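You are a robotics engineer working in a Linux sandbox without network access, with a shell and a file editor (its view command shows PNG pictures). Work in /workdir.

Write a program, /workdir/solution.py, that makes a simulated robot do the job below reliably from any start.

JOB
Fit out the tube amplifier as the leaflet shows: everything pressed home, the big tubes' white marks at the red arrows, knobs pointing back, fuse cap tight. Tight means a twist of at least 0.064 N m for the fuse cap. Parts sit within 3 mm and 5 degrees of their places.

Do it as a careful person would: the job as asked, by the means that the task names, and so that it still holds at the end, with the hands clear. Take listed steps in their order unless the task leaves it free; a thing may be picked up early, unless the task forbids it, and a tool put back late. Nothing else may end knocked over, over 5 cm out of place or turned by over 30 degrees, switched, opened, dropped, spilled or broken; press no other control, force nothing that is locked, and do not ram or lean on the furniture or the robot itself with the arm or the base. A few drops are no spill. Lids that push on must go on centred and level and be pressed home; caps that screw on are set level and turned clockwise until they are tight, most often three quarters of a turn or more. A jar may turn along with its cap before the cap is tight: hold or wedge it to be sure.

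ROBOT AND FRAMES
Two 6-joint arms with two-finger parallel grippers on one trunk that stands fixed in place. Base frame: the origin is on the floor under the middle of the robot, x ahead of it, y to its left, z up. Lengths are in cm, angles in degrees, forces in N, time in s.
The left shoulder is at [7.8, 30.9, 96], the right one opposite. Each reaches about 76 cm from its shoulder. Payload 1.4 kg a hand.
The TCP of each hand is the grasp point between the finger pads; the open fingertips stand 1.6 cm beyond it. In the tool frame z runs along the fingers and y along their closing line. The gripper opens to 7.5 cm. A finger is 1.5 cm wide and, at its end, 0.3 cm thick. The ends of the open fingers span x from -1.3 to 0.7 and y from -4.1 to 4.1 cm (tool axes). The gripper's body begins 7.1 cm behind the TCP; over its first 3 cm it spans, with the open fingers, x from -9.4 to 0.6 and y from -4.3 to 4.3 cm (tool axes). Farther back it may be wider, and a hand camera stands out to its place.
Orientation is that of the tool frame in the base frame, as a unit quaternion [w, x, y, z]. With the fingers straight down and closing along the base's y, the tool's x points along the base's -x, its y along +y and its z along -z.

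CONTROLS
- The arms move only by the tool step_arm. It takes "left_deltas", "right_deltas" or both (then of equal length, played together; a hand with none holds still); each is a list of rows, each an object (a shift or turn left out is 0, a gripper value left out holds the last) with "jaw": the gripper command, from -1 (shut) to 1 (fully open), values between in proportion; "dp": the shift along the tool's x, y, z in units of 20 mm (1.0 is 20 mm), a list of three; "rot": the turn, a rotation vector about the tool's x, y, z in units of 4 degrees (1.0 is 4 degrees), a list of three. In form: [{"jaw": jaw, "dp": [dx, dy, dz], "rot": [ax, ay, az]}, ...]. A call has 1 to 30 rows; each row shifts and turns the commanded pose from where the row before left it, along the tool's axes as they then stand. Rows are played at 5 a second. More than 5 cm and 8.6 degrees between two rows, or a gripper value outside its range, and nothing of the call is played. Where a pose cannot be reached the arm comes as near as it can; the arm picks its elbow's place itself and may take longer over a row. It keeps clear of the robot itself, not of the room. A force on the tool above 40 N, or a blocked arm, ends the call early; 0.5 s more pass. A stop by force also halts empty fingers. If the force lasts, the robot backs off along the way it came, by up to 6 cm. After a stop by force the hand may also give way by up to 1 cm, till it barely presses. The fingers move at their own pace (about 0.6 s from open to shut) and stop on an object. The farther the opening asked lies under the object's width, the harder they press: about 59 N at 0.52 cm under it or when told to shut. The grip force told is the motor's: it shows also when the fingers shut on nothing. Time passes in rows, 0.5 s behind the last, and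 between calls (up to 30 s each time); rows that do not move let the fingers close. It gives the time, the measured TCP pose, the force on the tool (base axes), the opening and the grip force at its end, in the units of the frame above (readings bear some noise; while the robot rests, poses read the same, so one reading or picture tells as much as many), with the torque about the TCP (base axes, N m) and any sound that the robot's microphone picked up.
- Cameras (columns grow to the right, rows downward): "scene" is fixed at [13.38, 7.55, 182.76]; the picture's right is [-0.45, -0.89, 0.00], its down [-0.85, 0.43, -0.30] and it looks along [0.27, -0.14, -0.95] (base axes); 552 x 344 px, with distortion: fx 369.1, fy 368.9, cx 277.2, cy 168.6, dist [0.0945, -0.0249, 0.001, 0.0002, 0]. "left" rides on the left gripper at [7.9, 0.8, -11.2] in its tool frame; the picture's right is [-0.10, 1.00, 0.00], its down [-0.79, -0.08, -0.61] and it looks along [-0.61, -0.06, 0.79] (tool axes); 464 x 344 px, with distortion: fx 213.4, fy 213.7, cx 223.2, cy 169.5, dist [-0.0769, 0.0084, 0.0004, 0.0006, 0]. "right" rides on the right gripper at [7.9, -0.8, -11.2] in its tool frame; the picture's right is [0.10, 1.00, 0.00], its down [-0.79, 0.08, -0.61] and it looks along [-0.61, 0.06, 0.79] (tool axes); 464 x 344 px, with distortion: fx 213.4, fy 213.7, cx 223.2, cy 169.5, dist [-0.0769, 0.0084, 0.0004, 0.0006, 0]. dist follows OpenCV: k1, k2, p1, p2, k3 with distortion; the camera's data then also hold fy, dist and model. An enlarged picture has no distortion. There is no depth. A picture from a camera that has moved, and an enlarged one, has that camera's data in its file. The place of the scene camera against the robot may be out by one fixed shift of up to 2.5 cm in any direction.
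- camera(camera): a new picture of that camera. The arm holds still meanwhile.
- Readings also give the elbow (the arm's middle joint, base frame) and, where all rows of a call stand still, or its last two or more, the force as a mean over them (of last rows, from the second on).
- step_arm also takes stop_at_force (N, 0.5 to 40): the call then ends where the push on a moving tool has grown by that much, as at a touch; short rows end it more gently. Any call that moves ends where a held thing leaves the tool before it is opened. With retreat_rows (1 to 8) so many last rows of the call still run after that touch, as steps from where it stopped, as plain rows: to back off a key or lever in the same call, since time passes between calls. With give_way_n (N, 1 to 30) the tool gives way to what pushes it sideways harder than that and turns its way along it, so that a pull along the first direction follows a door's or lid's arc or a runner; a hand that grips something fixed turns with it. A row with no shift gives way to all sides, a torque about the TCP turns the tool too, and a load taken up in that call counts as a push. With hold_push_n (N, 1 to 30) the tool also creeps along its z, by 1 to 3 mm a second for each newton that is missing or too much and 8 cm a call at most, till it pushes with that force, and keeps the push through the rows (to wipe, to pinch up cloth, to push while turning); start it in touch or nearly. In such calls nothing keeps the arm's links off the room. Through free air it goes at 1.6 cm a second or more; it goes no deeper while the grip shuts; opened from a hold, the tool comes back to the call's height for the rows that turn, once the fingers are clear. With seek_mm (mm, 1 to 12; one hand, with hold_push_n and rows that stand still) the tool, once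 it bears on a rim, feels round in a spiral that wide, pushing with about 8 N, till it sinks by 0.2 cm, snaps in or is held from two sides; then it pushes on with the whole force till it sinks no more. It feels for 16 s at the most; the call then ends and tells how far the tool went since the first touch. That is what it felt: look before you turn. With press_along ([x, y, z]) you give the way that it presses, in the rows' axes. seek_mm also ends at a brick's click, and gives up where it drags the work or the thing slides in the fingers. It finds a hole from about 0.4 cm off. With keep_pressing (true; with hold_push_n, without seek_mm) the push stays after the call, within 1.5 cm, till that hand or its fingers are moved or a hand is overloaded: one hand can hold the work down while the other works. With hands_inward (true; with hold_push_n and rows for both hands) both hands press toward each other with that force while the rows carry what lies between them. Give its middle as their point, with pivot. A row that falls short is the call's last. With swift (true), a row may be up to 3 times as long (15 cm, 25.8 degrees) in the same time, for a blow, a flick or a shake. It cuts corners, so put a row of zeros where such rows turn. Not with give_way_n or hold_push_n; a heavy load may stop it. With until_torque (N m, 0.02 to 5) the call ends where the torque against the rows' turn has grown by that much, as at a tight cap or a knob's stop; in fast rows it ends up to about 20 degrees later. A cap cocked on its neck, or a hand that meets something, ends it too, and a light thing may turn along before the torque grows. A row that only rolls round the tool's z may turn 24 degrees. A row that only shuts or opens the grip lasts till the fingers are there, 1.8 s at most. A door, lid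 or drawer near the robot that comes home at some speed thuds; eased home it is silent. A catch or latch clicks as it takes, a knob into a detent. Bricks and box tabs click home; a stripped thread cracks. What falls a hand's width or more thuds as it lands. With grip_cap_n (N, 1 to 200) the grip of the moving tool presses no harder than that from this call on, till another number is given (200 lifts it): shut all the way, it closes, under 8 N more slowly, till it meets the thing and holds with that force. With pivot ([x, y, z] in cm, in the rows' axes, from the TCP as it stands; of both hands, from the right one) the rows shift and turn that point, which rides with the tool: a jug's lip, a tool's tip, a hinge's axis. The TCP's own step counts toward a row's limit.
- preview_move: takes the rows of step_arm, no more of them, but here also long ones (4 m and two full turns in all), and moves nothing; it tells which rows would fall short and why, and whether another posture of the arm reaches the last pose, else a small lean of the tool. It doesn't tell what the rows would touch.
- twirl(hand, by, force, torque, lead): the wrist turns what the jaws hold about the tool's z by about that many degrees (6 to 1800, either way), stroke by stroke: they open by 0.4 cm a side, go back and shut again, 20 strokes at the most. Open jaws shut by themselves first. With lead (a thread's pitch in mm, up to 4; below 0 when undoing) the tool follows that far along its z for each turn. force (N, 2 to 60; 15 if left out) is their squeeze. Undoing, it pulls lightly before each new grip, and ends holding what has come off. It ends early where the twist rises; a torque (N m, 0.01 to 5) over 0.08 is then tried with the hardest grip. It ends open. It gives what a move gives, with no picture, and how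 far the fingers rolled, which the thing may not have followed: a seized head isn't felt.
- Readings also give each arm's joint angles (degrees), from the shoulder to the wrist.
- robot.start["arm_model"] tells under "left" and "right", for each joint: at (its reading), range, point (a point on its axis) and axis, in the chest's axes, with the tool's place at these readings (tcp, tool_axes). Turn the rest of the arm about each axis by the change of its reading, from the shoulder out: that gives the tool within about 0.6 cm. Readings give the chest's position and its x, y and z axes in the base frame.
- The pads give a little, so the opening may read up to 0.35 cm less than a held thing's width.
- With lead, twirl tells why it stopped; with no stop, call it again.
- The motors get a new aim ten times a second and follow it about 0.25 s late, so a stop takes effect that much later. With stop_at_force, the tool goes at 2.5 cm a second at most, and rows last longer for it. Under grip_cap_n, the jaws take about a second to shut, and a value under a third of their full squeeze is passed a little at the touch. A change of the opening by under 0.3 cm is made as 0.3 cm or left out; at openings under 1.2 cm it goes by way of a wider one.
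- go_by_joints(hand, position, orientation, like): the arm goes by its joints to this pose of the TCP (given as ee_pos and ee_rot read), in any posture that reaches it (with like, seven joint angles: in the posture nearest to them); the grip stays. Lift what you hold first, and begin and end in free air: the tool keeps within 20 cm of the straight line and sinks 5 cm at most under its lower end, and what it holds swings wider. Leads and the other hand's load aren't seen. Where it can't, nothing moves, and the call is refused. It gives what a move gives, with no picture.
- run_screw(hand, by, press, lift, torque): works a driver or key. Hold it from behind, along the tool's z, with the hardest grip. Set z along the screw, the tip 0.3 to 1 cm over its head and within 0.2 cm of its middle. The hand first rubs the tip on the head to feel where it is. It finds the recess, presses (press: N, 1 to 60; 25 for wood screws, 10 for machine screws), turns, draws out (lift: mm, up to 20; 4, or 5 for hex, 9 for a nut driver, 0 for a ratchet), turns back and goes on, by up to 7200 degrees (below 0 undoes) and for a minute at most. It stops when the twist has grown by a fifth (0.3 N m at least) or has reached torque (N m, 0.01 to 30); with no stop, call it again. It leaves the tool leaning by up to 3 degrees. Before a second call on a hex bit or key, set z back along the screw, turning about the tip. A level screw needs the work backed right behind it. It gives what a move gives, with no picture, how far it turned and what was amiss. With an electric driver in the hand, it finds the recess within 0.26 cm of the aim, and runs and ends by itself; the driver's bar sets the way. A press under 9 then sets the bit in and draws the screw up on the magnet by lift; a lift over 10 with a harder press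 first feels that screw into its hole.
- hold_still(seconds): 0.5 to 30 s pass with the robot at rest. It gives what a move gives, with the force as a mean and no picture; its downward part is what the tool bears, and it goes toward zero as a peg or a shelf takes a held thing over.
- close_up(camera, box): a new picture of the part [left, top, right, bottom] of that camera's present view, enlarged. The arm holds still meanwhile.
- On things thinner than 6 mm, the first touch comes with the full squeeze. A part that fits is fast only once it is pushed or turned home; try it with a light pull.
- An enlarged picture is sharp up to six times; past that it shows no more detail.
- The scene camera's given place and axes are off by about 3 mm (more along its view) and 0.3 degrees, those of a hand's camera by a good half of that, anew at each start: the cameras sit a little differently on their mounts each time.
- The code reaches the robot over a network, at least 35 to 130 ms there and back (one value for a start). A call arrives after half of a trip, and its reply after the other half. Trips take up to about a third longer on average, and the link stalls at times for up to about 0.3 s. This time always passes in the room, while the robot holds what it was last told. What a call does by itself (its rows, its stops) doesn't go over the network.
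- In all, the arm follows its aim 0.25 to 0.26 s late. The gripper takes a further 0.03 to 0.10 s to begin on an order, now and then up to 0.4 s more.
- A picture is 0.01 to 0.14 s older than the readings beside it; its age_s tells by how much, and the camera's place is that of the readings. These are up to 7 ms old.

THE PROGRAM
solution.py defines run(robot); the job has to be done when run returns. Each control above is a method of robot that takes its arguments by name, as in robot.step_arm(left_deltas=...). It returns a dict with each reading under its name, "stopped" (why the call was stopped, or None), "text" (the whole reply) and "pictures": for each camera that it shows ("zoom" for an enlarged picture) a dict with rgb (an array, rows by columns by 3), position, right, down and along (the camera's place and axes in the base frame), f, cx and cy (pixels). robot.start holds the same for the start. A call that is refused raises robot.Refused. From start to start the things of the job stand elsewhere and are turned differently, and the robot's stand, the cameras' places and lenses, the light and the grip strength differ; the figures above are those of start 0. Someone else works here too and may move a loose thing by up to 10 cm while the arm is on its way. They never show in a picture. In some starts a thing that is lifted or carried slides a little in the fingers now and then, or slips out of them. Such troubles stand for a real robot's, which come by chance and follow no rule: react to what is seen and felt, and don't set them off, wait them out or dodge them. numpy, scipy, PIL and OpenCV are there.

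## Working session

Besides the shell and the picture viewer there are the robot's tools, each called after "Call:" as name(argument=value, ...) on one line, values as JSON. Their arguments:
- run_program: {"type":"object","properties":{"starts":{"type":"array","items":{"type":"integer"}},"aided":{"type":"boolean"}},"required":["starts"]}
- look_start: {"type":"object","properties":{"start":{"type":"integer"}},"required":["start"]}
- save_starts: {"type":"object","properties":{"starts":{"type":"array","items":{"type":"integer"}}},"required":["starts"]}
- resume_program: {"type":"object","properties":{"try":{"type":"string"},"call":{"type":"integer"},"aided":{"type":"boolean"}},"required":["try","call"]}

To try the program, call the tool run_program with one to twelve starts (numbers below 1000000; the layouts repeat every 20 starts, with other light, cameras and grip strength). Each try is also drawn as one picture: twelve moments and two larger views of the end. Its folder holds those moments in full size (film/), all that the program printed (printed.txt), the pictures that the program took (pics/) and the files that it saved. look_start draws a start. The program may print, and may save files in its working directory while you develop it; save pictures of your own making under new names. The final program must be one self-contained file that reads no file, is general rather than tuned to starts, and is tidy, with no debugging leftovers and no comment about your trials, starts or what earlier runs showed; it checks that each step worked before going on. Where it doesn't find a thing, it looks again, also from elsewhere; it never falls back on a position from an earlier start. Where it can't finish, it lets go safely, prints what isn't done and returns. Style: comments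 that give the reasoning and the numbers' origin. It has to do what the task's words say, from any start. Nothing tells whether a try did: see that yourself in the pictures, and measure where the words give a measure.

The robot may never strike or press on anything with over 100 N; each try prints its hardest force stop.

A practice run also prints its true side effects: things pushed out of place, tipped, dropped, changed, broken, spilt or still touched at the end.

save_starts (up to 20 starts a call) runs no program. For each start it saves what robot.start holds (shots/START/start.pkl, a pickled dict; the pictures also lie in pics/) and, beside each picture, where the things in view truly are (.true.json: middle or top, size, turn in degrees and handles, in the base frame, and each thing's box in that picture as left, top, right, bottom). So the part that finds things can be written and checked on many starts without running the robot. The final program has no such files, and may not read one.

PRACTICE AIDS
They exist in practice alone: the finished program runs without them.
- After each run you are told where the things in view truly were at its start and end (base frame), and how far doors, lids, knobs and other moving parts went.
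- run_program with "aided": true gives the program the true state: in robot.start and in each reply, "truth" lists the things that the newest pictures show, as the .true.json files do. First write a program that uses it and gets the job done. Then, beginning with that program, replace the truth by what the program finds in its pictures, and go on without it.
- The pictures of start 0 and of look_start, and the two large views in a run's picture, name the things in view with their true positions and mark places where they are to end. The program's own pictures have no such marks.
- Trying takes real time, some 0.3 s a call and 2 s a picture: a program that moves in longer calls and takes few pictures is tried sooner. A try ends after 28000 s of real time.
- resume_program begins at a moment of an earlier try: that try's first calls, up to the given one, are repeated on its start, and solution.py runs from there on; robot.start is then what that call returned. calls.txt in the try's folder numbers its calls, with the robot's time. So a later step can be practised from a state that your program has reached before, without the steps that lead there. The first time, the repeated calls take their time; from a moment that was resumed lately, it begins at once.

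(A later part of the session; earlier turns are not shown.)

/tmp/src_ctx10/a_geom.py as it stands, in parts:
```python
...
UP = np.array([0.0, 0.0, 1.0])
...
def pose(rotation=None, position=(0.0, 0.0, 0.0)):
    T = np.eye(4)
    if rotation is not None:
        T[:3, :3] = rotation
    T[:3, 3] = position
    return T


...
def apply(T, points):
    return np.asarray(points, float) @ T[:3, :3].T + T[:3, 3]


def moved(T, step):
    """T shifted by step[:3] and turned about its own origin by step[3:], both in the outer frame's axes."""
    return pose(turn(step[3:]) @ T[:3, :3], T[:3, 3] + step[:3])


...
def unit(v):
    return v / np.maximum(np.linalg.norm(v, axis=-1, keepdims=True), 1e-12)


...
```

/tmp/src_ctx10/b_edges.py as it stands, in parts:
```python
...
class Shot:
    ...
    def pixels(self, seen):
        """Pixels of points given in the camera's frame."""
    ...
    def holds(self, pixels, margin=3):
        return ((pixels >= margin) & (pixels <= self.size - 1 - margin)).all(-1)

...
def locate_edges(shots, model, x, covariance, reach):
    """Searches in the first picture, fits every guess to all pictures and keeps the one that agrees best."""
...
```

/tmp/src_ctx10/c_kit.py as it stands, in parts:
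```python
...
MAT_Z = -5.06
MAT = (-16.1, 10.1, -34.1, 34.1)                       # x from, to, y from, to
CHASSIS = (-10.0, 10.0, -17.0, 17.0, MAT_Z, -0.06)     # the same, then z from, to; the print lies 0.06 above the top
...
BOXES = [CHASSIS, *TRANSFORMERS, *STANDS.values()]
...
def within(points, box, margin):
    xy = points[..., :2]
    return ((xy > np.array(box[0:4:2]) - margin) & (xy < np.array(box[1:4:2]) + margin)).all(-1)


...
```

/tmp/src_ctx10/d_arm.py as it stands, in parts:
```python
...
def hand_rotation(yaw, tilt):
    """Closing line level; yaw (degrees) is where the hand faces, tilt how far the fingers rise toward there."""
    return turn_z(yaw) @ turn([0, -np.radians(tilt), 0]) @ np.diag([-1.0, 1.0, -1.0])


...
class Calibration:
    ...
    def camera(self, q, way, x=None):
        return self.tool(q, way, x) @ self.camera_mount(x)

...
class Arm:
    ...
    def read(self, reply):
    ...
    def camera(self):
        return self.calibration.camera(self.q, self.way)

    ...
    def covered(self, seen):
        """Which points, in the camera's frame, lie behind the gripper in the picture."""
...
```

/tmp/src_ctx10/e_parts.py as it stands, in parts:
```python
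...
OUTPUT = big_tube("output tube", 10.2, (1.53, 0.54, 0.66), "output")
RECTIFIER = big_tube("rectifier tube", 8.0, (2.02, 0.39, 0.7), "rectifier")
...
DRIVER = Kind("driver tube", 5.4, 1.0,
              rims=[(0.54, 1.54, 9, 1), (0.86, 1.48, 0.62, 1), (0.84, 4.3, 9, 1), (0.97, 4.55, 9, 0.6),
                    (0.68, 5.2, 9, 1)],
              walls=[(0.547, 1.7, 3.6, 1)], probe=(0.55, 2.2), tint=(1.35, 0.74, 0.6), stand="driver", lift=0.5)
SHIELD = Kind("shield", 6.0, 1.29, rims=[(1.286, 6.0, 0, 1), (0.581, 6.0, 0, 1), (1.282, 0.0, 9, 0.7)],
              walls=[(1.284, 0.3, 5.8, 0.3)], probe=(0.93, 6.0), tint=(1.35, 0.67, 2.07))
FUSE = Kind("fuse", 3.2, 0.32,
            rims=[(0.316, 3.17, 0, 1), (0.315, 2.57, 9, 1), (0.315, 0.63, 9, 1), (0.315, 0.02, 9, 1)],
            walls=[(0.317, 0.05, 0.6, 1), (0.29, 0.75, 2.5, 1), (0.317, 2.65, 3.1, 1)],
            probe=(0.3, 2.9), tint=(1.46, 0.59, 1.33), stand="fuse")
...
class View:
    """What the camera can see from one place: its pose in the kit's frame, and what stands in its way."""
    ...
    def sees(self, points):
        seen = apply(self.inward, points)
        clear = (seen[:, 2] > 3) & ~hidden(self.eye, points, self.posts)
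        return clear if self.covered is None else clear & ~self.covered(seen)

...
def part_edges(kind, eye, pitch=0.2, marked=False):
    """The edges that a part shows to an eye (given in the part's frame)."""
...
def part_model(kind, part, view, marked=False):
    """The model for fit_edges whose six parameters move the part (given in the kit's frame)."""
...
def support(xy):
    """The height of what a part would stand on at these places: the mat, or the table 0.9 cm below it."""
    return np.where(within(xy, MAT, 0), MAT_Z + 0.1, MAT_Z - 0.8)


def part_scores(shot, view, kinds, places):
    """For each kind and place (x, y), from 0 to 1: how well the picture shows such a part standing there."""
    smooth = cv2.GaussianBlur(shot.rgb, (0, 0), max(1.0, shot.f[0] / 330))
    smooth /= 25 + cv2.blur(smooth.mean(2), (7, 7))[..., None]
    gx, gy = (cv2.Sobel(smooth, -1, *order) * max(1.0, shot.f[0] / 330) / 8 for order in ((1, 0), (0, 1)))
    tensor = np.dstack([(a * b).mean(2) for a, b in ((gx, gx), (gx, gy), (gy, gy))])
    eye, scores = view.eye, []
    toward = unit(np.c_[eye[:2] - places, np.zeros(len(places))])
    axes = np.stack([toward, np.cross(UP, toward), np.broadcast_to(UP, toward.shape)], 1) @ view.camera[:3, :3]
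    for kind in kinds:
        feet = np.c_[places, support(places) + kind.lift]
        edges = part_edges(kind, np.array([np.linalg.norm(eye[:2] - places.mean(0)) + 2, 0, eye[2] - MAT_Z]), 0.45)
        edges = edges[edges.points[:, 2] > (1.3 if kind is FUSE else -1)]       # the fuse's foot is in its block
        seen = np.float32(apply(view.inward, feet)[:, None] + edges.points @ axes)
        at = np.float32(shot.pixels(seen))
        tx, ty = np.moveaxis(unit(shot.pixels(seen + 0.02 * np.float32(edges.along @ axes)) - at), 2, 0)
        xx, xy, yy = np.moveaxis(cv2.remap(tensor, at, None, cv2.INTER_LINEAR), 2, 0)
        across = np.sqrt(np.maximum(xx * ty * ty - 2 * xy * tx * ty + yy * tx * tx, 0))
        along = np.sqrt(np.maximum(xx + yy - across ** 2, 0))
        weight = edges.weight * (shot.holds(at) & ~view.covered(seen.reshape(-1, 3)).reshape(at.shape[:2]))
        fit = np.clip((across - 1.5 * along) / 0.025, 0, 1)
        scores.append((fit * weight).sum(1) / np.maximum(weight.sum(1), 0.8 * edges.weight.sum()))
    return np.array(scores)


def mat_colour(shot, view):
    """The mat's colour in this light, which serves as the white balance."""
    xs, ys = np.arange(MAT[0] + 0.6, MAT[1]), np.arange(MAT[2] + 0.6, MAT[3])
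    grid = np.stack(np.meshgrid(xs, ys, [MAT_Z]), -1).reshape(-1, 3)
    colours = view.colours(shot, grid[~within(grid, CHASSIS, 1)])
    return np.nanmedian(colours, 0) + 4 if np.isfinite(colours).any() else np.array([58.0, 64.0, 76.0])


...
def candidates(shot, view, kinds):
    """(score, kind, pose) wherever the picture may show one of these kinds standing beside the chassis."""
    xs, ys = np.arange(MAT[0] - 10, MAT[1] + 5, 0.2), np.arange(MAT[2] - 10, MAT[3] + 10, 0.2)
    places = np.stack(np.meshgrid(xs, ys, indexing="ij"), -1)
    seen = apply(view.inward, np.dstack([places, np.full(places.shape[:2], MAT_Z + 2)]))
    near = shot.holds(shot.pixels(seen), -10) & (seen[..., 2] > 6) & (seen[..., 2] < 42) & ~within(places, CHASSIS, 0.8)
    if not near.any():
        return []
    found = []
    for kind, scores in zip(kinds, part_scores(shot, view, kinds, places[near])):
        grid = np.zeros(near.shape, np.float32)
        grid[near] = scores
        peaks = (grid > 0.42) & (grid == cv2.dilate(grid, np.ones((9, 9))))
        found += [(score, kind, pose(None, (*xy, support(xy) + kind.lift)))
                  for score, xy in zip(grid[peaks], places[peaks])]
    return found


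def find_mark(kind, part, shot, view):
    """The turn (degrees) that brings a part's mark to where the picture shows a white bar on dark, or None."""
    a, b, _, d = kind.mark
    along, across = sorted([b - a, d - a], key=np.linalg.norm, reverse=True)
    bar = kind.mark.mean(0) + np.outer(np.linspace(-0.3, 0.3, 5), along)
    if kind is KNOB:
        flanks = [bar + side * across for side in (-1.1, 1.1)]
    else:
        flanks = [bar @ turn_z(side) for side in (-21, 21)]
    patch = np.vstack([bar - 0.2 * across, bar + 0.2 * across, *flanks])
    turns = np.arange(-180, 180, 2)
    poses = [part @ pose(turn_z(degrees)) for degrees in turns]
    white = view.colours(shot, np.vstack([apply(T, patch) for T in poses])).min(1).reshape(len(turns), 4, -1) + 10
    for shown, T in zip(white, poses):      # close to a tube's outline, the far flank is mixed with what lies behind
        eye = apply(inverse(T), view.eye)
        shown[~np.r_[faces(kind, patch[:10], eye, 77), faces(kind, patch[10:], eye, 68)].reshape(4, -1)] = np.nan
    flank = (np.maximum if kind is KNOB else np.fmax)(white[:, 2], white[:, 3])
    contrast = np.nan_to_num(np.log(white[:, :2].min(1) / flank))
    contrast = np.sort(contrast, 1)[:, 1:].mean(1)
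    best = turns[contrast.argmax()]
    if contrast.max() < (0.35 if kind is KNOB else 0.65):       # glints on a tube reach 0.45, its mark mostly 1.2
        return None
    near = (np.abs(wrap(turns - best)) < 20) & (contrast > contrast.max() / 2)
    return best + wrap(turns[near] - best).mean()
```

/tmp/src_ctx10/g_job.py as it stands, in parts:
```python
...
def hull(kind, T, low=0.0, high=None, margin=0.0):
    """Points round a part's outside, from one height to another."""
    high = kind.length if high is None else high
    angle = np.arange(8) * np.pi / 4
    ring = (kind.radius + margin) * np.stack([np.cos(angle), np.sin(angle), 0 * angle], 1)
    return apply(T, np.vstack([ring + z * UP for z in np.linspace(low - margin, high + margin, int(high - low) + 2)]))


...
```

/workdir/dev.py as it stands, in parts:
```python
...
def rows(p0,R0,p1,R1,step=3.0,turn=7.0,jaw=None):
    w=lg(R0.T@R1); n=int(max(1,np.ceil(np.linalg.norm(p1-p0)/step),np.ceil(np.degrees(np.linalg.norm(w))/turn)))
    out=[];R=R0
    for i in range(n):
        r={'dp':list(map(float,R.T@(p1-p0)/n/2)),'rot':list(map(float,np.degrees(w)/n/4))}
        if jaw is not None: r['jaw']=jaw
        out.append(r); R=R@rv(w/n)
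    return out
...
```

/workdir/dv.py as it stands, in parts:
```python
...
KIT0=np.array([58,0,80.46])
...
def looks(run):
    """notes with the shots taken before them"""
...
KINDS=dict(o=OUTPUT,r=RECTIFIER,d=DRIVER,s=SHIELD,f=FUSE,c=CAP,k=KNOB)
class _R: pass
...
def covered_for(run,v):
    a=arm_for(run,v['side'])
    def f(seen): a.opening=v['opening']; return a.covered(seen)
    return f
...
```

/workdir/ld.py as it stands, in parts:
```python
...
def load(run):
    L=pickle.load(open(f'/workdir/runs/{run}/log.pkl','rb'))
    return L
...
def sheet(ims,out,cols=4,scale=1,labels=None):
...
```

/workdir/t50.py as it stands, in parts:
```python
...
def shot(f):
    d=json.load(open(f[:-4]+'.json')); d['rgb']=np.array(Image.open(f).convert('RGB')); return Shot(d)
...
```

Call:
run_program(starts=[64,65,66,67], aided=true)

```text
start 64: the program ran to its end; ended at 242 s after 211 calls; force stops 0; side effects: ta output on the floor; picture: runs/047_start64/film.png
truly, at the start (base frame, cm): rectifier tube middle [53.0, 30.0, 79.6], turned -55.0 degrees; output tube middle [45.5, 22.5, 80.7], turned -140.0 degrees; output tube middle [45.5, 30.0, 80.7], turned -70.0 degrees; driver tube middle [59.5, -21.5, 78.6], turned -90.0 degrees; driver tube middle [59.5, -26.7, 78.6], turned -90.0 degrees; driver tube middle [59.5, -31.9, 78.6], turned -90.0 degrees; tube shield middle [52.0, -21.1, 78.4], turned -90.0 degrees; tube shield middle [52.0, -26.7, 78.4], turned -90.0 degrees; tube shield middle [52.0, -32.3, 78.4], turned -90.0 degrees; fuse cap middle [60.0, 24.0, 76.6], turned -90.0 degrees; pointer knob middle [43.7, -12.8, 76.4], turned -65.0 degrees; pointer knob middle [43.7, -18.6, 76.4], turned -130.0 degrees; pointer knob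 middle [43.7, -24.4, 76.4], turned -25.0 degrees; pointer knob middle [43.7, -30.2, 76.4], turned -105.0 degrees
truly, at the end (base frame, cm): rectifier tube middle [52.5, 38.0, 76.1], turned -124.0 degrees; output tube middle [45.5, 22.5, 80.7], turned -140.0 degrees; driver tube middle [56.1, -20.6, 77.1], turned -161.0 degrees; driver tube middle [55.1, -27.1, 76.4], turned 32.0 degrees; driver tube middle [59.5, -31.9, 78.6], turned -90.0 degrees; tube shield middle [50.6, -20.9, 78.4], turned -100.0 degrees; tube shield middle [47.9, -28.1, 76.7], turned -67.0 degrees; tube shield middle [52.0, -32.3, 78.4], turned -90.0 degrees; fuse cap middle [60.0, 24.0, 76.6], turned -90.0 degrees; pointer knob middle [43.7, -12.8, 76.4], turned -65.0 degrees; pointer knob middle [43.7, -18.6, 76.4], turned -130.0 degrees; pointer knob middle [43.7, -24.4, 76.4], turned -25.0 degrees; pointer knob middle [43.7, -30.2, 76.4], turned -105.0 degrees

start 65: the program ran to its end; ended at 241 s after 211 calls; force stops 0; side effects: ta shield on the floor; picture: runs/047_start65/film.png
truly, at the start (base frame, cm): cartridge fuse middle [53.5, 21.5, 77.0], turned -90.0 degrees; rectifier tube middle [53.0, 30.0, 79.6], turned -55.0 degrees; output tube middle [45.5, 22.5, 80.7], turned -140.0 degrees; output tube middle [45.5, 30.0, 80.7], turned -70.0 degrees; driver tube middle [59.5, -21.5, 78.6], turned -90.0 degrees; driver tube middle [59.5, -26.7, 78.6], turned -90.0 degrees; driver tube middle [59.5, -31.9, 78.6], turned -90.0 degrees; tube shield middle [52.0, -21.1, 78.4], turned -90.0 degrees; tube shield middle [52.0, -26.7, 78.4], turned -90.0 degrees; tube shield middle [52.0, -32.3, 78.4], turned -90.0 degrees; fuse cap middle [60.0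, 24.0, 76.6], turned -90.0 degrees; pointer knob middle [43.7, -12.8, 76.4], turned -65.0 degrees; pointer knob middle [43.7, -18.6, 76.4], turned -130.0 degrees; pointer knob middle [43.7, -24.4, 76.4], turned -25.0 degrees; pointer knob middle [43.7, -30.2, 76.4], turned -105.0 degrees; amplifier kit board middle [55.0, 0.0, 75.7], turned -90.0 degrees
truly, at the end (base frame, cm): cartridge fuse middle [53.5, 21.5, 77.0], turned -90.0 degrees; rectifier tube middle [48.2, 56.6, 76.1], turned 111.0 degrees; output tube middle [45.5, 22.5, 80.7], turned -140.0 degrees; output tube middle [37.8, 31.4, 76.5], turned -108.0 degrees; driver tube middle [55.4, -21.8, 76.4], turned -135.0 degrees; driver tube middle [59.5, -26.7, 78.6], turned -90.0 degrees; driver tube middle [58.4, -40.6, 75.5], turned 31.0 degrees; tube shield middle [51.9, -21.2, 78.4], turned -90.0 degrees; tube shield middle [47.7, -26.6, 76.7], turned -90.0 degrees; fuse cap middle [60.0, 24.0, 76.6], turned -90.0 degrees; pointer knob middle [43.7, -12.8, 76.4], turned -65.0 degrees; pointer knob middle [43.7, -18.6, 76.4], turned -130.0 degrees; pointer knob middle [43.7, -24.4, 76.4], turned -25.0 degrees; pointer knob middle [43.7, -30.2, 76.4], turned -105.0 degrees

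start 66: the program ran to its end; ended at 249 s after 255 calls; force stops 0; side effects: ta rectifier on the floor; picture: runs/047_start66/film.png
truly, at the start (base frame, cm): rectifier tube middle [53.0, 30.0, 79.6], turned -55.0 degrees; output tube middle [45.5, 22.5, 80.7], turned -140.0 degrees; output tube middle [45.5, 30.0, 80.7], turned -70.0 degrees; driver tube middle [59.5, -21.5, 78.6], turned -90.0 degrees; driver tube middle [59.5, -26.7, 78.6], turned -90.0 degrees; driver tube middle [59.5, -31.9, 78.6], turned -90.0 degrees; tube shield middle [52.0, -21.1, 78.4], turned -90.0 degrees; tube shield middle [52.0, -26.7, 78.4], turned -90.0 degrees; tube shield middle [52.0, -32.3, 78.4], turned -90.0 degrees; fuse cap middle [60.0, 24.0, 76.6], turned -90.0 degrees; pointer knob middle [43.7, -12.8, 76.4], turned -65.0 degrees; pointer knob middle [43.7, -18.6, 76.4], turned -130.0 degrees; pointer knob middle [43.7, -24.4, 76.4], turned -25.0 degrees; pointer knob middle [43.7, -30.2, 76.4], turned -105.0 degrees
truly, at the end (base frame, cm): cartridge fuse middle [53.5, 21.5, 77.0], turned -90.0 degrees; output tube middle [47.9, 27.6, 78.5], turned 146.0 degrees; output tube middle [45.5, 30.0, 80.7], turned -69.0 degrees; driver tube middle [56.2, -21.0, 77.1], turned -103.0 degrees; driver tube middle [59.5, -26.7, 78.6], turned -90.0 degrees; driver tube middle [55.6, -32.8, 76.9], turned -72.0 degrees; tube shield middle [52.0, -21.1, 78.4], turned -90.0 degrees; tube shield middle [47.5, -27.2, 76.7], turned -84.0 degrees; tube shield middle [50.4, -35.7, 76.4], turned -1.0 degrees; fuse cap middle [60.0, 24.0, 76.6], turned -90.0 degrees; pointer knob middle [43.7, -12.8, 76.4], turned -65.0 degrees; pointer knob middle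 [43.7, -18.6, 76.4], turned -130.0 degrees; pointer knob middle [43.7, -24.4, 76.4], turned -25.0 degrees; pointer knob middle [43.7, -30.2, 76.4], turned -105.0 degrees

start 67: the program ran to its end; ended at 234 s after 210 calls; force stops 0; side effects: none; picture: runs/047_start67/film.png
truly, at the start (base frame, cm): rectifier tube middle [53.0, 30.0, 79.6], turned -55.0 degrees; output tube middle [45.5, 22.5, 80.7], turned -140.0 degrees; output tube middle [45.5, 30.0, 80.7], turned -70.0 degrees; driver tube middle [59.5, -21.5, 78.6], turned -90.0 degrees; driver tube middle [59.5, -26.7, 78.6], turned -90.0 degrees; driver tube middle [59.5, -31.9, 78.6], turned -90.0 degrees; tube shield middle [52.0, -21.1, 78.4], turned -90.0 degrees; tube shield middle [52.0, -26.7, 78.4], turned -90.0 degrees; tube shield middle [52.0, -32.3, 78.4], turned -90.0 degrees; fuse cap middle [60.0, 24.0, 76.6], turned -90.0 degrees; pointer knob middle [43.7, -12.8, 76.4], turned -65.0 degrees; pointer knob middle [43.7, -18.6, 76.4], turned -130.0 degrees; pointer knob middle [43.7, -24.4, 76.4], turned -25.0 degrees; pointer knob middle [43.7, -30.2, 76.4], turned -105.0 degrees; amplifier kit board middle [55.0, 0.0, 75.7], turned -90.0 degrees; amplifier chassis middle [58.0, 0.0, 81.2], turned -90.0 degrees
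truly, at the end (base frame, cm): rectifier tube middle [48.9, 28.3, 78.6], turned -50.0 degrees; output tube middle [45.5, 22.5, 80.7], turned -140.0 degrees; output tube middle [39.0, 30.0, 77.0], turned -89.0 degrees; driver tube middle [56.1, -21.4, 77.1], turned -91.0 degrees; driver tube middle [59.5, -26.7, 78.6], turned -90.0 degrees; driver tube middle [55.5, -30.8, 76.8], turned -111.0 degrees; tube shield middle [48.4, -23.1, 76.7], turned -60.0 degrees; tube shield middle [52.0, -26.7, 78.4], turned -90.0 degrees; tube shield middle [47.4, -32.7, 76.7], turned -82.0 degrees; fuse cap middle [60.0, 24.0, 76.6], turned -90.0 degrees; pointer knob middle [43.7, -12.8, 76.4], turned -65.0 degrees; pointer knob middle [43.7, -18.6, 76.4], turned -130.0 degrees; pointer knob middle [43.7, -24.4, 76.4], turned -25.0 degrees; pointer knob middle [43.7, -30.2, 76.4], turned -105.0 degrees
```

```bash
cd /workdir; grep -h TOPPLED runs/047_*/trace.txt | cut -c1-60 | awk '{printf "%s %s %s %s| ", $3,$4,$5,$6} NR%6==0{print ""}'; cat > t53.py <<'E'
exec(open('dv.py').read())
ims=[];lab=[]
for st in (64,65,66,67):
    V=[v for v in looks('047_start%d'%st) if 'tiles' in v]
    for i in (1,4,6):
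        ims.append(np.uint8(np.clip(255*(V[i]['shots'][0].rgb/255)**.75,0,255))[::-1,::-1]); lab.append('%d %d'%(st,i))
sheet(ims,'v/a.png',3,1,lab)
E
python3 t53.py
```

```text
rectifier tube dir 167| output tube dir 110| driver tube dir -157| shield dir 169 1| driver tube dir 147| shield dir -158 1| 
rectifier tube dir -178| output tube dir 170| driver tube dir 169| shield dir -141 1| driver tube dir -132| shield dir -178 1| 
rectifier tube dir 165| output tube dir 78| driver tube dir -169| shield dir -115 1| driver tube dir 176| shield dir -174 1| 
rectifier tube dir -133| output tube dir 177| driver tube dir 175| shield dir -150 1| driver tube dir 177| shield dir -166 1| 
```

View /workdir/v/a.png

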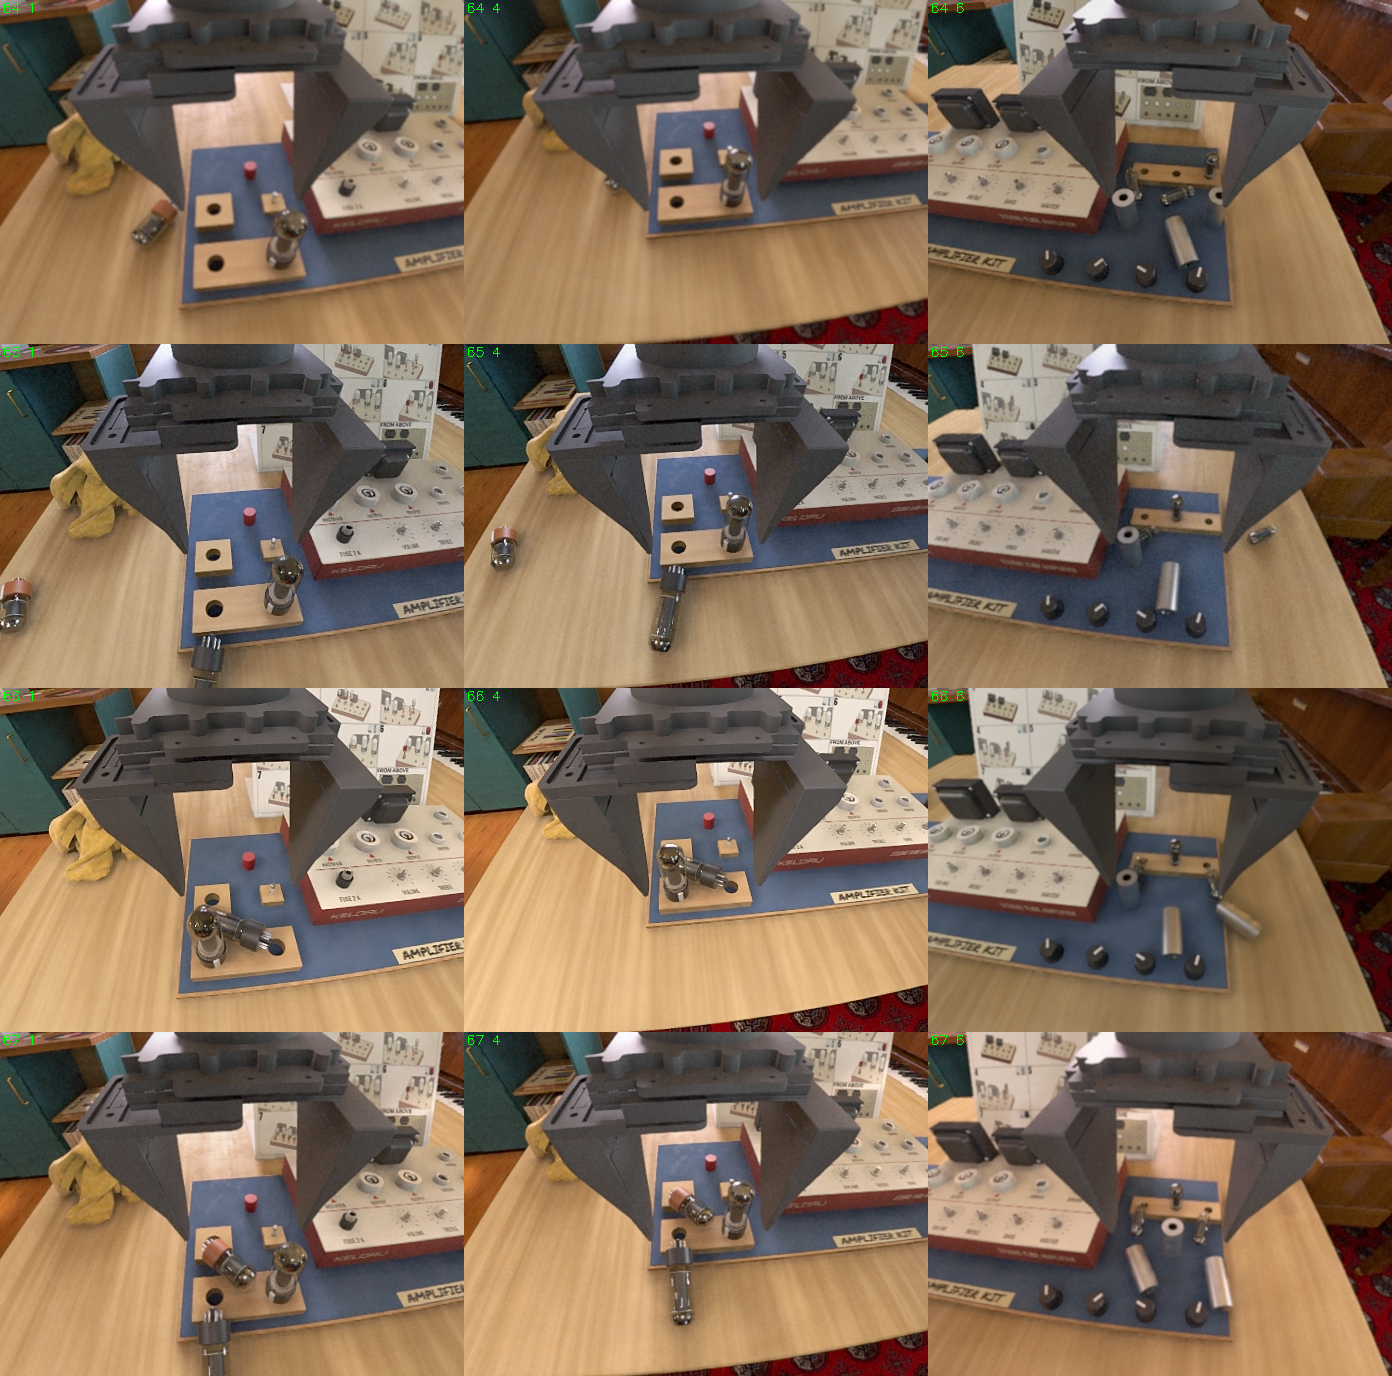

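```bash
cd /workdir && python3 - <<'E'
p='src/e_parts.py'; s=open(p).read()
a=s.index('def part_scores('); b=s.index('def mat_colour(')
s=s[:a]+'''def slopes(shot, blur):
    """The products xx, xy and yy of the picture's slopes, against the local brightness; blurred by so many cm."""
    scale = max(1.0, shot.f[0] / 330)
    smooth = cv2.GaussianBlur(shot.rgb, (0, 0), scale)
    smooth /= 25 + cv2.blur(smooth.mean(2), (7, 7))[..., None]
    gx, gy = (cv2.Sobel(smooth, -1, *order) * scale / 8 for order in ((1, 0), (0, 1)))
    tensor = np.dstack([(a * b).mean(2) for a, b in ((gx, gx), (gx, gy), (gy, gy))])
    return cv2.GaussianBlur(tensor, (0, 0), blur * shot.f[0] / 28) if blur else tensor      # parts are 28 cm away


def part_scores(shot, tensor, view, edges, feet, axis=UP):
    """From 0 to 1: how well the picture shows these edges of a part, with its foot at each of these places."""
    toward = unit(np.cross(np.cross(axis, view.eye - feet), axis))
    axes = np.stack([toward, np.cross(axis, toward), np.broadcast_to(axis, toward.shape)], 1) @ view.camera[:3, :3]
    seen = np.float32(apply(view.inward, feet)[:, None] + edges.points @ axes)
    at = np.float32(shot.pixels(seen))
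    tx, ty = np.moveaxis(unit(shot.pixels(seen + 0.02 * np.float32(edges.along @ axes)) - at), 2, 0)
    xx, xy, yy = np.moveaxis(cv2.remap(tensor, at, None, cv2.INTER_LINEAR), 2, 0)
    across = np.sqrt(np.maximum(xx * ty * ty - 2 * xy * tx * ty + yy * tx * tx, 0))
    along = np.sqrt(np.maximum(xx + yy - across ** 2, 0))
    weight = edges.weight * (shot.holds(at) & ~view.covered(seen.reshape(-1, 3)).reshape(at.shape[:2]))
    fit = np.clip((across - 1.5 * along) / 0.025, 0, 1)
    return (fit * weight).sum(1) / np.maximum(weight.sum(1), 0.8 * edges.weight.sum())


'''+s[b:]
a=s.index('    found = []\n    for kind, scores in zip(kinds, part_scores'); b=s.index('        peaks = (grid > 0.42)')
s=s[:a]+'''    found, tensor = [], slopes(shot, 0)
    eye = np.array([np.linalg.norm(view.eye[:2] - places[near].mean(0)) + 2, 0, view.eye[2] - MAT_Z])
    for kind in kinds:
        edges = part_edges(kind, eye, 0.45)
        edges = edges[edges.points[:, 2] > (1.3 if kind is FUSE else -1)]       # the fuse's foot is in its block
        grid = np.zeros(near.shape, np.float32)
        grid[near] = part_scores(shot, tensor, view, edges, np.c_[places[near], support(places[near]) + kind.lift])
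'''+s[b:]
a=s.index('def find_mark(')
s=s[:a]+'''def fallen_candidates(shot, view, kind, count=12):
    """The poses in which the picture most looks like such a part lying, level or with an end up on something."""
    xs, ys = np.arange(MAT[0] - 14, MAT[1] + 5, 0.35), np.arange(MAT[2] - 20, MAT[3] + 20, 0.35)
    middles = np.stack(np.meshgrid(xs, ys, [MAT_Z + kind.radius + 0.4]), -1).reshape(-1, 3)
    middles[within(middles, CHASSIS, 0), 2] -= MAT_Z
    seen = apply(view.inward, middles)
    middles = middles[shot.holds(shot.pixels(seen)) & (seen[:, 2] > 6) & (seen[:, 2] < 42) & view.sees(middles)]
    if not len(middles):
        return []
    # Bare table and mat have slopes under 0.012, and are left out to save time.
    busy = slopes(shot, 0.7)[..., ::2].sum(2)[tuple(np.int32(shot.pixels(apply(view.inward, middles))).T[::-1])]
    middles = middles[busy > 0.012 ** 2]
    if not len(middles):
        return []
    tensor, edges = slopes(shot, 0.08), part_edges(kind, np.array([28, 0, kind.length / 2]), kind.length / 12)
    turns = [hand_rotation(yaw, tilt) for yaw in range(0, 360, 10) for tilt in (74, 90, 106)]
    scores = np.array([part_scores(shot, tensor, view, edges, middles - kind.length / 2 * R[:, 2], R[:, 2])
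                       for R in turns])
    found = []
    for _ in range(count):
        i, j = np.unravel_index(scores.argmax(), scores.shape)
        found.append(pose(turns[i], middles[j] - kind.length / 2 * turns[i][:, 2]))
        alike = np.array(turns)[:, :, 2] @ turns[i][:, 2] > 0.8
        scores[np.ix_(alike, np.linalg.norm(middles - middles[j], axis=1) < 1.2)] = 0
    return found


'''+s[a:]
open(p,'w').write(s)
E
cat > t54.py <<'E'
exec(open('dv.py').read())
import time,multiprocessing as mp
TN={OUTPUT:'output tube',RECTIFIER:'rectifier tube',DRIVER:'driver tube',SHIELD:'tube shield'}
def work(a):
    st,i=a; run='047_start%d'%st; L=load(run)
    V=[v for v in looks(run) if 'tiles' in v]; v=V[i]
    truth=[k['truth'] for n,k,o in L if n=='note' and k.get('tag')=='tiles']
    allt={}
    for T in truth[:5] if i<5 else truth[5:]:
        for t in T or []:
            if t['name'] in TN.values() and t['tilt']>40: allt[t['name'],tuple(np.round(t['centre']))]=t
    view=View(v['camera'],v['posts'],covered_for(run,v)); out=[]
    for kind in (OUTPUT,RECTIFIER) if i<5 else (DRIVER,SHIELD):
        t0=time.process_time(); C=fallen_candidates(v['shots'][0],view,kind); t1=time.process_time()-t0
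        R=[]
        for rank,T in enumerate(C):
            shots=[s for s in v['shots'][1:]+v['tiles'] if s.holds(s.pixels(apply(view.inward,hull(kind,T)))).all()][:1] or v['shots'][:1]
            fit=locate_edges(shots,part_model(kind,T,view),np.zeros(6),FALLEN(kind,T,view),25) if 'FALLEN' in globals() else None
            R.append((rank,T,fit))
        out.append((st,i,kind.name,t1,R,[t for t in allt.values() if t['name']==TN[kind]]))
    return out
def FALLEN(kind,T,view):
    a=T[:3,2]; c=np.zeros((6,6)); s=unit(T[:3,3]-view.eye); c[:3,:3]=0.2**2*np.eye(3)+1.0*np.outer(s,s)
    for ax,deg in ((np.cross(UP,a),7),(UP,5),(a,.1)):
        w=np.radians(deg)*np.r_[np.cross(ax,-a*kind.length/2),ax]; c+=np.outer(w,w)
    return c
if __name__=='__main__':
    with mp.Pool(4) as P: O=sum(P.map(work,[(st,i) for st in (64,65,66,67) for i in range(10)]),[])
    pickle.dump(O,open('/tmp/fallen.pkl','wb'))
E
nproc; time OMP_NUM_THREADS=1 timeout 570 python3 t54.py
```

```text
2
real	8m45.339s
user	16m38.138s
sys	0m9.171s
```

```bash
cd /workdir && cat > t55.py <<'E'
exec(open('dv.py').read())
KN={k.name:k for k in KINDS.values()}
O=pickle.load(open('/tmp/fallen.pkl','rb')); print('secs',np.mean([o[3] for o in O]),np.max([o[3] for o in O]))
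seen={}
for st,i,name,t1,R,TT in O:
    kind=KN[name]; rows=[]
    for rank,T,fit in R:
        U=moved(T,fit.x); c=apply(U,[0,0,kind.length/2])+KIT0-[0,0,.1]; tilt=np.degrees(np.arccos(U[2,2]))
        t=min(TT,key=lambda t:np.linalg.norm(c-t['centre'])) if TT else None
        d=np.linalg.norm((c-t['centre'])[:2]) if t else 9
        rows.append((fit.share,fit.hits,rank,d,t,tilt,np.degrees(np.arctan2(U[1,2],U[0,2]))))
    for t in TT:
        g=[r for r in rows if r[4] is t and r[3]<1.0]
        seen.setdefault((st,name,tuple(t['centre']),t['tilt']),[]).append('%d:-'%i if not g else '%d:#%d %.2f/%d t%d y%d'%(i,min(r[2] for r in g),*[max(g,key=lambda r:r[0]*r[1])[k] for k in (0,1,5,6)]))
    b=[r for r in rows if r[3]>3 and r[1]>30]
    if b: seen.setdefault((st,name,'false',0),[]).append('%d:%.2f/%d'%(i,*max(b,key=lambda r:r[0])[:2]))
for k,v in seen.items(): print(k[0],k[1][:6],k[2],k[3],' | '.join(v))
E
python3 t55.py
```

```text
secs 11.375968811925 16.14164267
64 output (10.0, 27.8, 2.1) 91 0:- | 1:- | 2:- | 3:- | 4:-
64 output false 0 0:0.67/63 | 1:0.75/49 | 2:0.78/47 | 3:0.87/63 | 4:0.71/89
64 rectif (52.5, 38.0, 76.1) 92 0:- | 1:- | 2:- | 3:- | 4:-
64 rectif false 0 0:0.77/92 | 1:0.75/76 | 2:0.61/47 | 3:0.84/95 | 4:0.77/89
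64 driver (56.1, -20.6, 77.1) 110 5:- | 6:- | 7:- | 8:- | 9:-
64 driver (55.1, -27.1, 76.4) 90 5:- | 6:- | 7:- | 8:- | 9:-
64 driver false 0 5:0.72/38 | 6:0.70/54 | 7:0.85/41 | 8:0.70/45 | 9:1.00/42
64 shield (47.9, -28.1, 76.7) 90 5:#0 0.80/116 t90 y-156 | 6:#0 0.72/106 t95 y-156 | 7:- | 8:#0 0.79/115 t90 y-157 | 9:#0 0.90/113 t91 y-157
64 shield false 0 5:0.75/62 | 6:0.79/58 | 7:0.96/54 | 8:0.83/38 | 9:0.80/32
65 output (37.8, 31.4, 76.5) 98 0:- | 1:- | 2:- | 3:- | 4:-
65 output false 0 0:0.82/108 | 1:0.80/95 | 2:0.73/42 | 3:0.75/91 | 4:0.77/104
65 rectif (48.2, 56.6, 76.1) 92 0:- | 1:- | 2:- | 3:- | 4:-
65 rectif false 0 0:0.82/76 | 1:0.78/68 | 2:0.86/31 | 3:0.88/84 | 4:0.66/89
65 driver (55.4, -21.8, 76.4) 90 5:- | 6:- | 7:- | 8:- | 9:-
65 driver (58.4, -40.6, 75.5) 90 5:- | 6:- | 7:- | 8:- | 9:-
65 driver false 0 5:0.83/35 | 6:0.64/50 | 7:0.92/44 | 8:0.75/32 | 9:0.98/41
65 shield (47.7, -26.6, 76.7) 90 5:#0 0.77/83 t86 y0 | 6:#1 0.72/79 t87 y0 | 7:- | 8:#4 0.88/85 t89 y-179 | 9:#3 0.92/123 t91 y-179
65 shield (59.9, -55.5, 1.8) 90 5:- | 6:- | 7:- | 8:- | 9:-
65 shield false 0 5:0.88/94 | 6:0.77/53 | 7:0.95/55 | 8:0.87/49 | 9:0.91/68
66 output (47.9, 27.6, 78.5) 93 0:- | 1:- | 2:- | 3:- | 4:-
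66 output false 0 0:0.72/108 | 1:0.73/97 | 2:0.68/45 | 3:0.75/114 | 4:0.75/102
66 rectif (61.0, 140.6, 1.6) 92 0:- | 1:- | 2:- | 3:- | 4:-
66 rectif false 0 0:0.66/82 | 1:0.81/74 | 2:0.80/68 | 3:0.83/97 | 4:0.77/107
66 driver (56.2, -21.0, 77.1) 111 5:- | 6:- | 7:- | 8:- | 9:-
66 driver (55.6, -32.8, 76.9) 106 5:- | 6:- | 7:- | 8:- | 9:-
66 driver false 0 5:0.53/44 | 6:0.71/45 | 7:0.93/39 | 8:0.71/34 | 9:1.00/42
66 shield (47.5, -27.2, 76.7) 90 5:#1 0.70/75 t87 y6 | 6:#0 0.67/71 t82 y5 | 7:- | 8:#0 0.63/89 t77 y-1 | 9:#1 0.74/83 t86 y6
66 shield (50.4, -35.7, 76.4) 103 5:- | 6:- | 7:- | 8:- | 9:-
66 shield false 0 5:0.85/88 | 6:0.78/76 | 7:0.92/58 | 8:0.78/34 | 9:0.80/54
67 output (39.0, 30.0, 77.0) 104 0:- | 1:- | 2:- | 3:- | 4:-
67 output false 0 0:0.76/115 | 1:0.78/80 | 2:0.68/42 | 3:0.84/120 | 4:0.75/103
67 rectif (48.9, 28.3, 78.6) 92 0:- | 1:- | 2:- | 3:- | 4:-
67 rectif false 0 0:0.96/43 | 1:0.90/37 | 2:0.71/34 | 3:0.85/97 | 4:0.74/97
67 driver (56.1, -21.4, 77.1) 110 5:- | 6:- | 7:- | 8:- | 9:-
67 driver (55.5, -30.8, 76.8) 102 5:#7 0.73/53 t115 y83 | 6:- | 7:- | 8:- | 9:-
67 driver false 0 5:0.81/34 | 6:0.67/51 | 7:0.89/42 | 8:0.76/60 | 9:1.00/42
67 shield (48.4, -23.1, 76.7) 90 5:#0 0.81/89 t95 y-149 | 6:#1 0.67/103 t88 y-150 | 7:#0 0.92/99 t85 y-153 | 8:#1 0.85/95 t86 y28 | 9:#7 0.75/81 t88 y29
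67 shield (47.4, -32.7, 76.7) 90 5:#2 0.80/90 t95 y-169 | 6:#0 0.78/90 t82 y9 | 7:- | 8:#0 0.99/103 t91 y-172 | 9:#3 0.73/58 t115 y1
67 shield false 0 5:0.84/84 | 6:0.74/48 | 7:0.79/50 | 8:0.78/34 | 9:0.83/52
```

```bash
cd /workdir && cp /tmp/src_ctx10/e_parts.py src/e_parts.py && cat > t56.py <<'E'
exec(open('dv.py').read())
def strangeness(shot,view):
    xs, ys = np.arange(MAT[0] - 14, MAT[1] + 8, 0.25), np.arange(MAT[2] - 26, MAT[3] + 26, 0.25)
    ground = np.stack(np.meshgrid(xs, ys, [0.0], indexing="ij"), -1).reshape(-1, 3)
    ground[:, 2] = support(ground)
    edge = within(ground, MAT, 0.4) & ~within(ground, MAT, -0.4)
    for box in BOXES:
        ground[within(ground, box, 0), 2] = box[5]
        edge |= within(ground, box, 0.3) & ~within(ground, box, -0.3)
    colours = np.log(np.vstack([view.colours(shot, g) for g in np.array_split(ground,4)]) + 4)
    tones = np.c_[colours[:, 0] - colours[:, 2], colours[:, 1]]
    tones[edge | (np.linalg.norm(ground-view.eye,axis=1)>45)] = np.nan
    strange = np.full(len(ground), np.nan)
    for z in np.unique(ground[:, 2]):
        on = (ground[:, 2] == z) & np.isfinite(tones[:, 0])
        if on.any():
            strange[on] = np.linalg.norm((tones[on] - np.median(tones[on], 0)) / [0.3, 1.1], axis=1)
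    return np.minimum(strange,1).reshape(len(xs),len(ys)), ground.reshape(len(xs),len(ys),3)
if __name__=='__main__':
  ims=[];lab=[]
  for st in (64,65,66,67):
    run='047_start%d'%st; V=[v for v in looks(run) if 'tiles' in v]
    for i in (1,4,6,8):
        v=V[i]; S,g=strangeness(v['shots'][0],View(v['camera'],v['posts'],covered_for(run,v)))
        S=S[:,280:] if i<5 else S[:,:-280]
        im=np.dstack([np.nan_to_num(S)*255]*3); im[np.isnan(S)]=(0,0,110)
        ims.append(np.uint8(im)[::-1,::-1]); lab.append('%d %d'%(st,i))
  sheet(ims,'v/a.png',4,1.6,lab)
E
time python3 t56.py
```

```text
real	0m4.681s
user	0m4.604s
sys	0m0.264s
```

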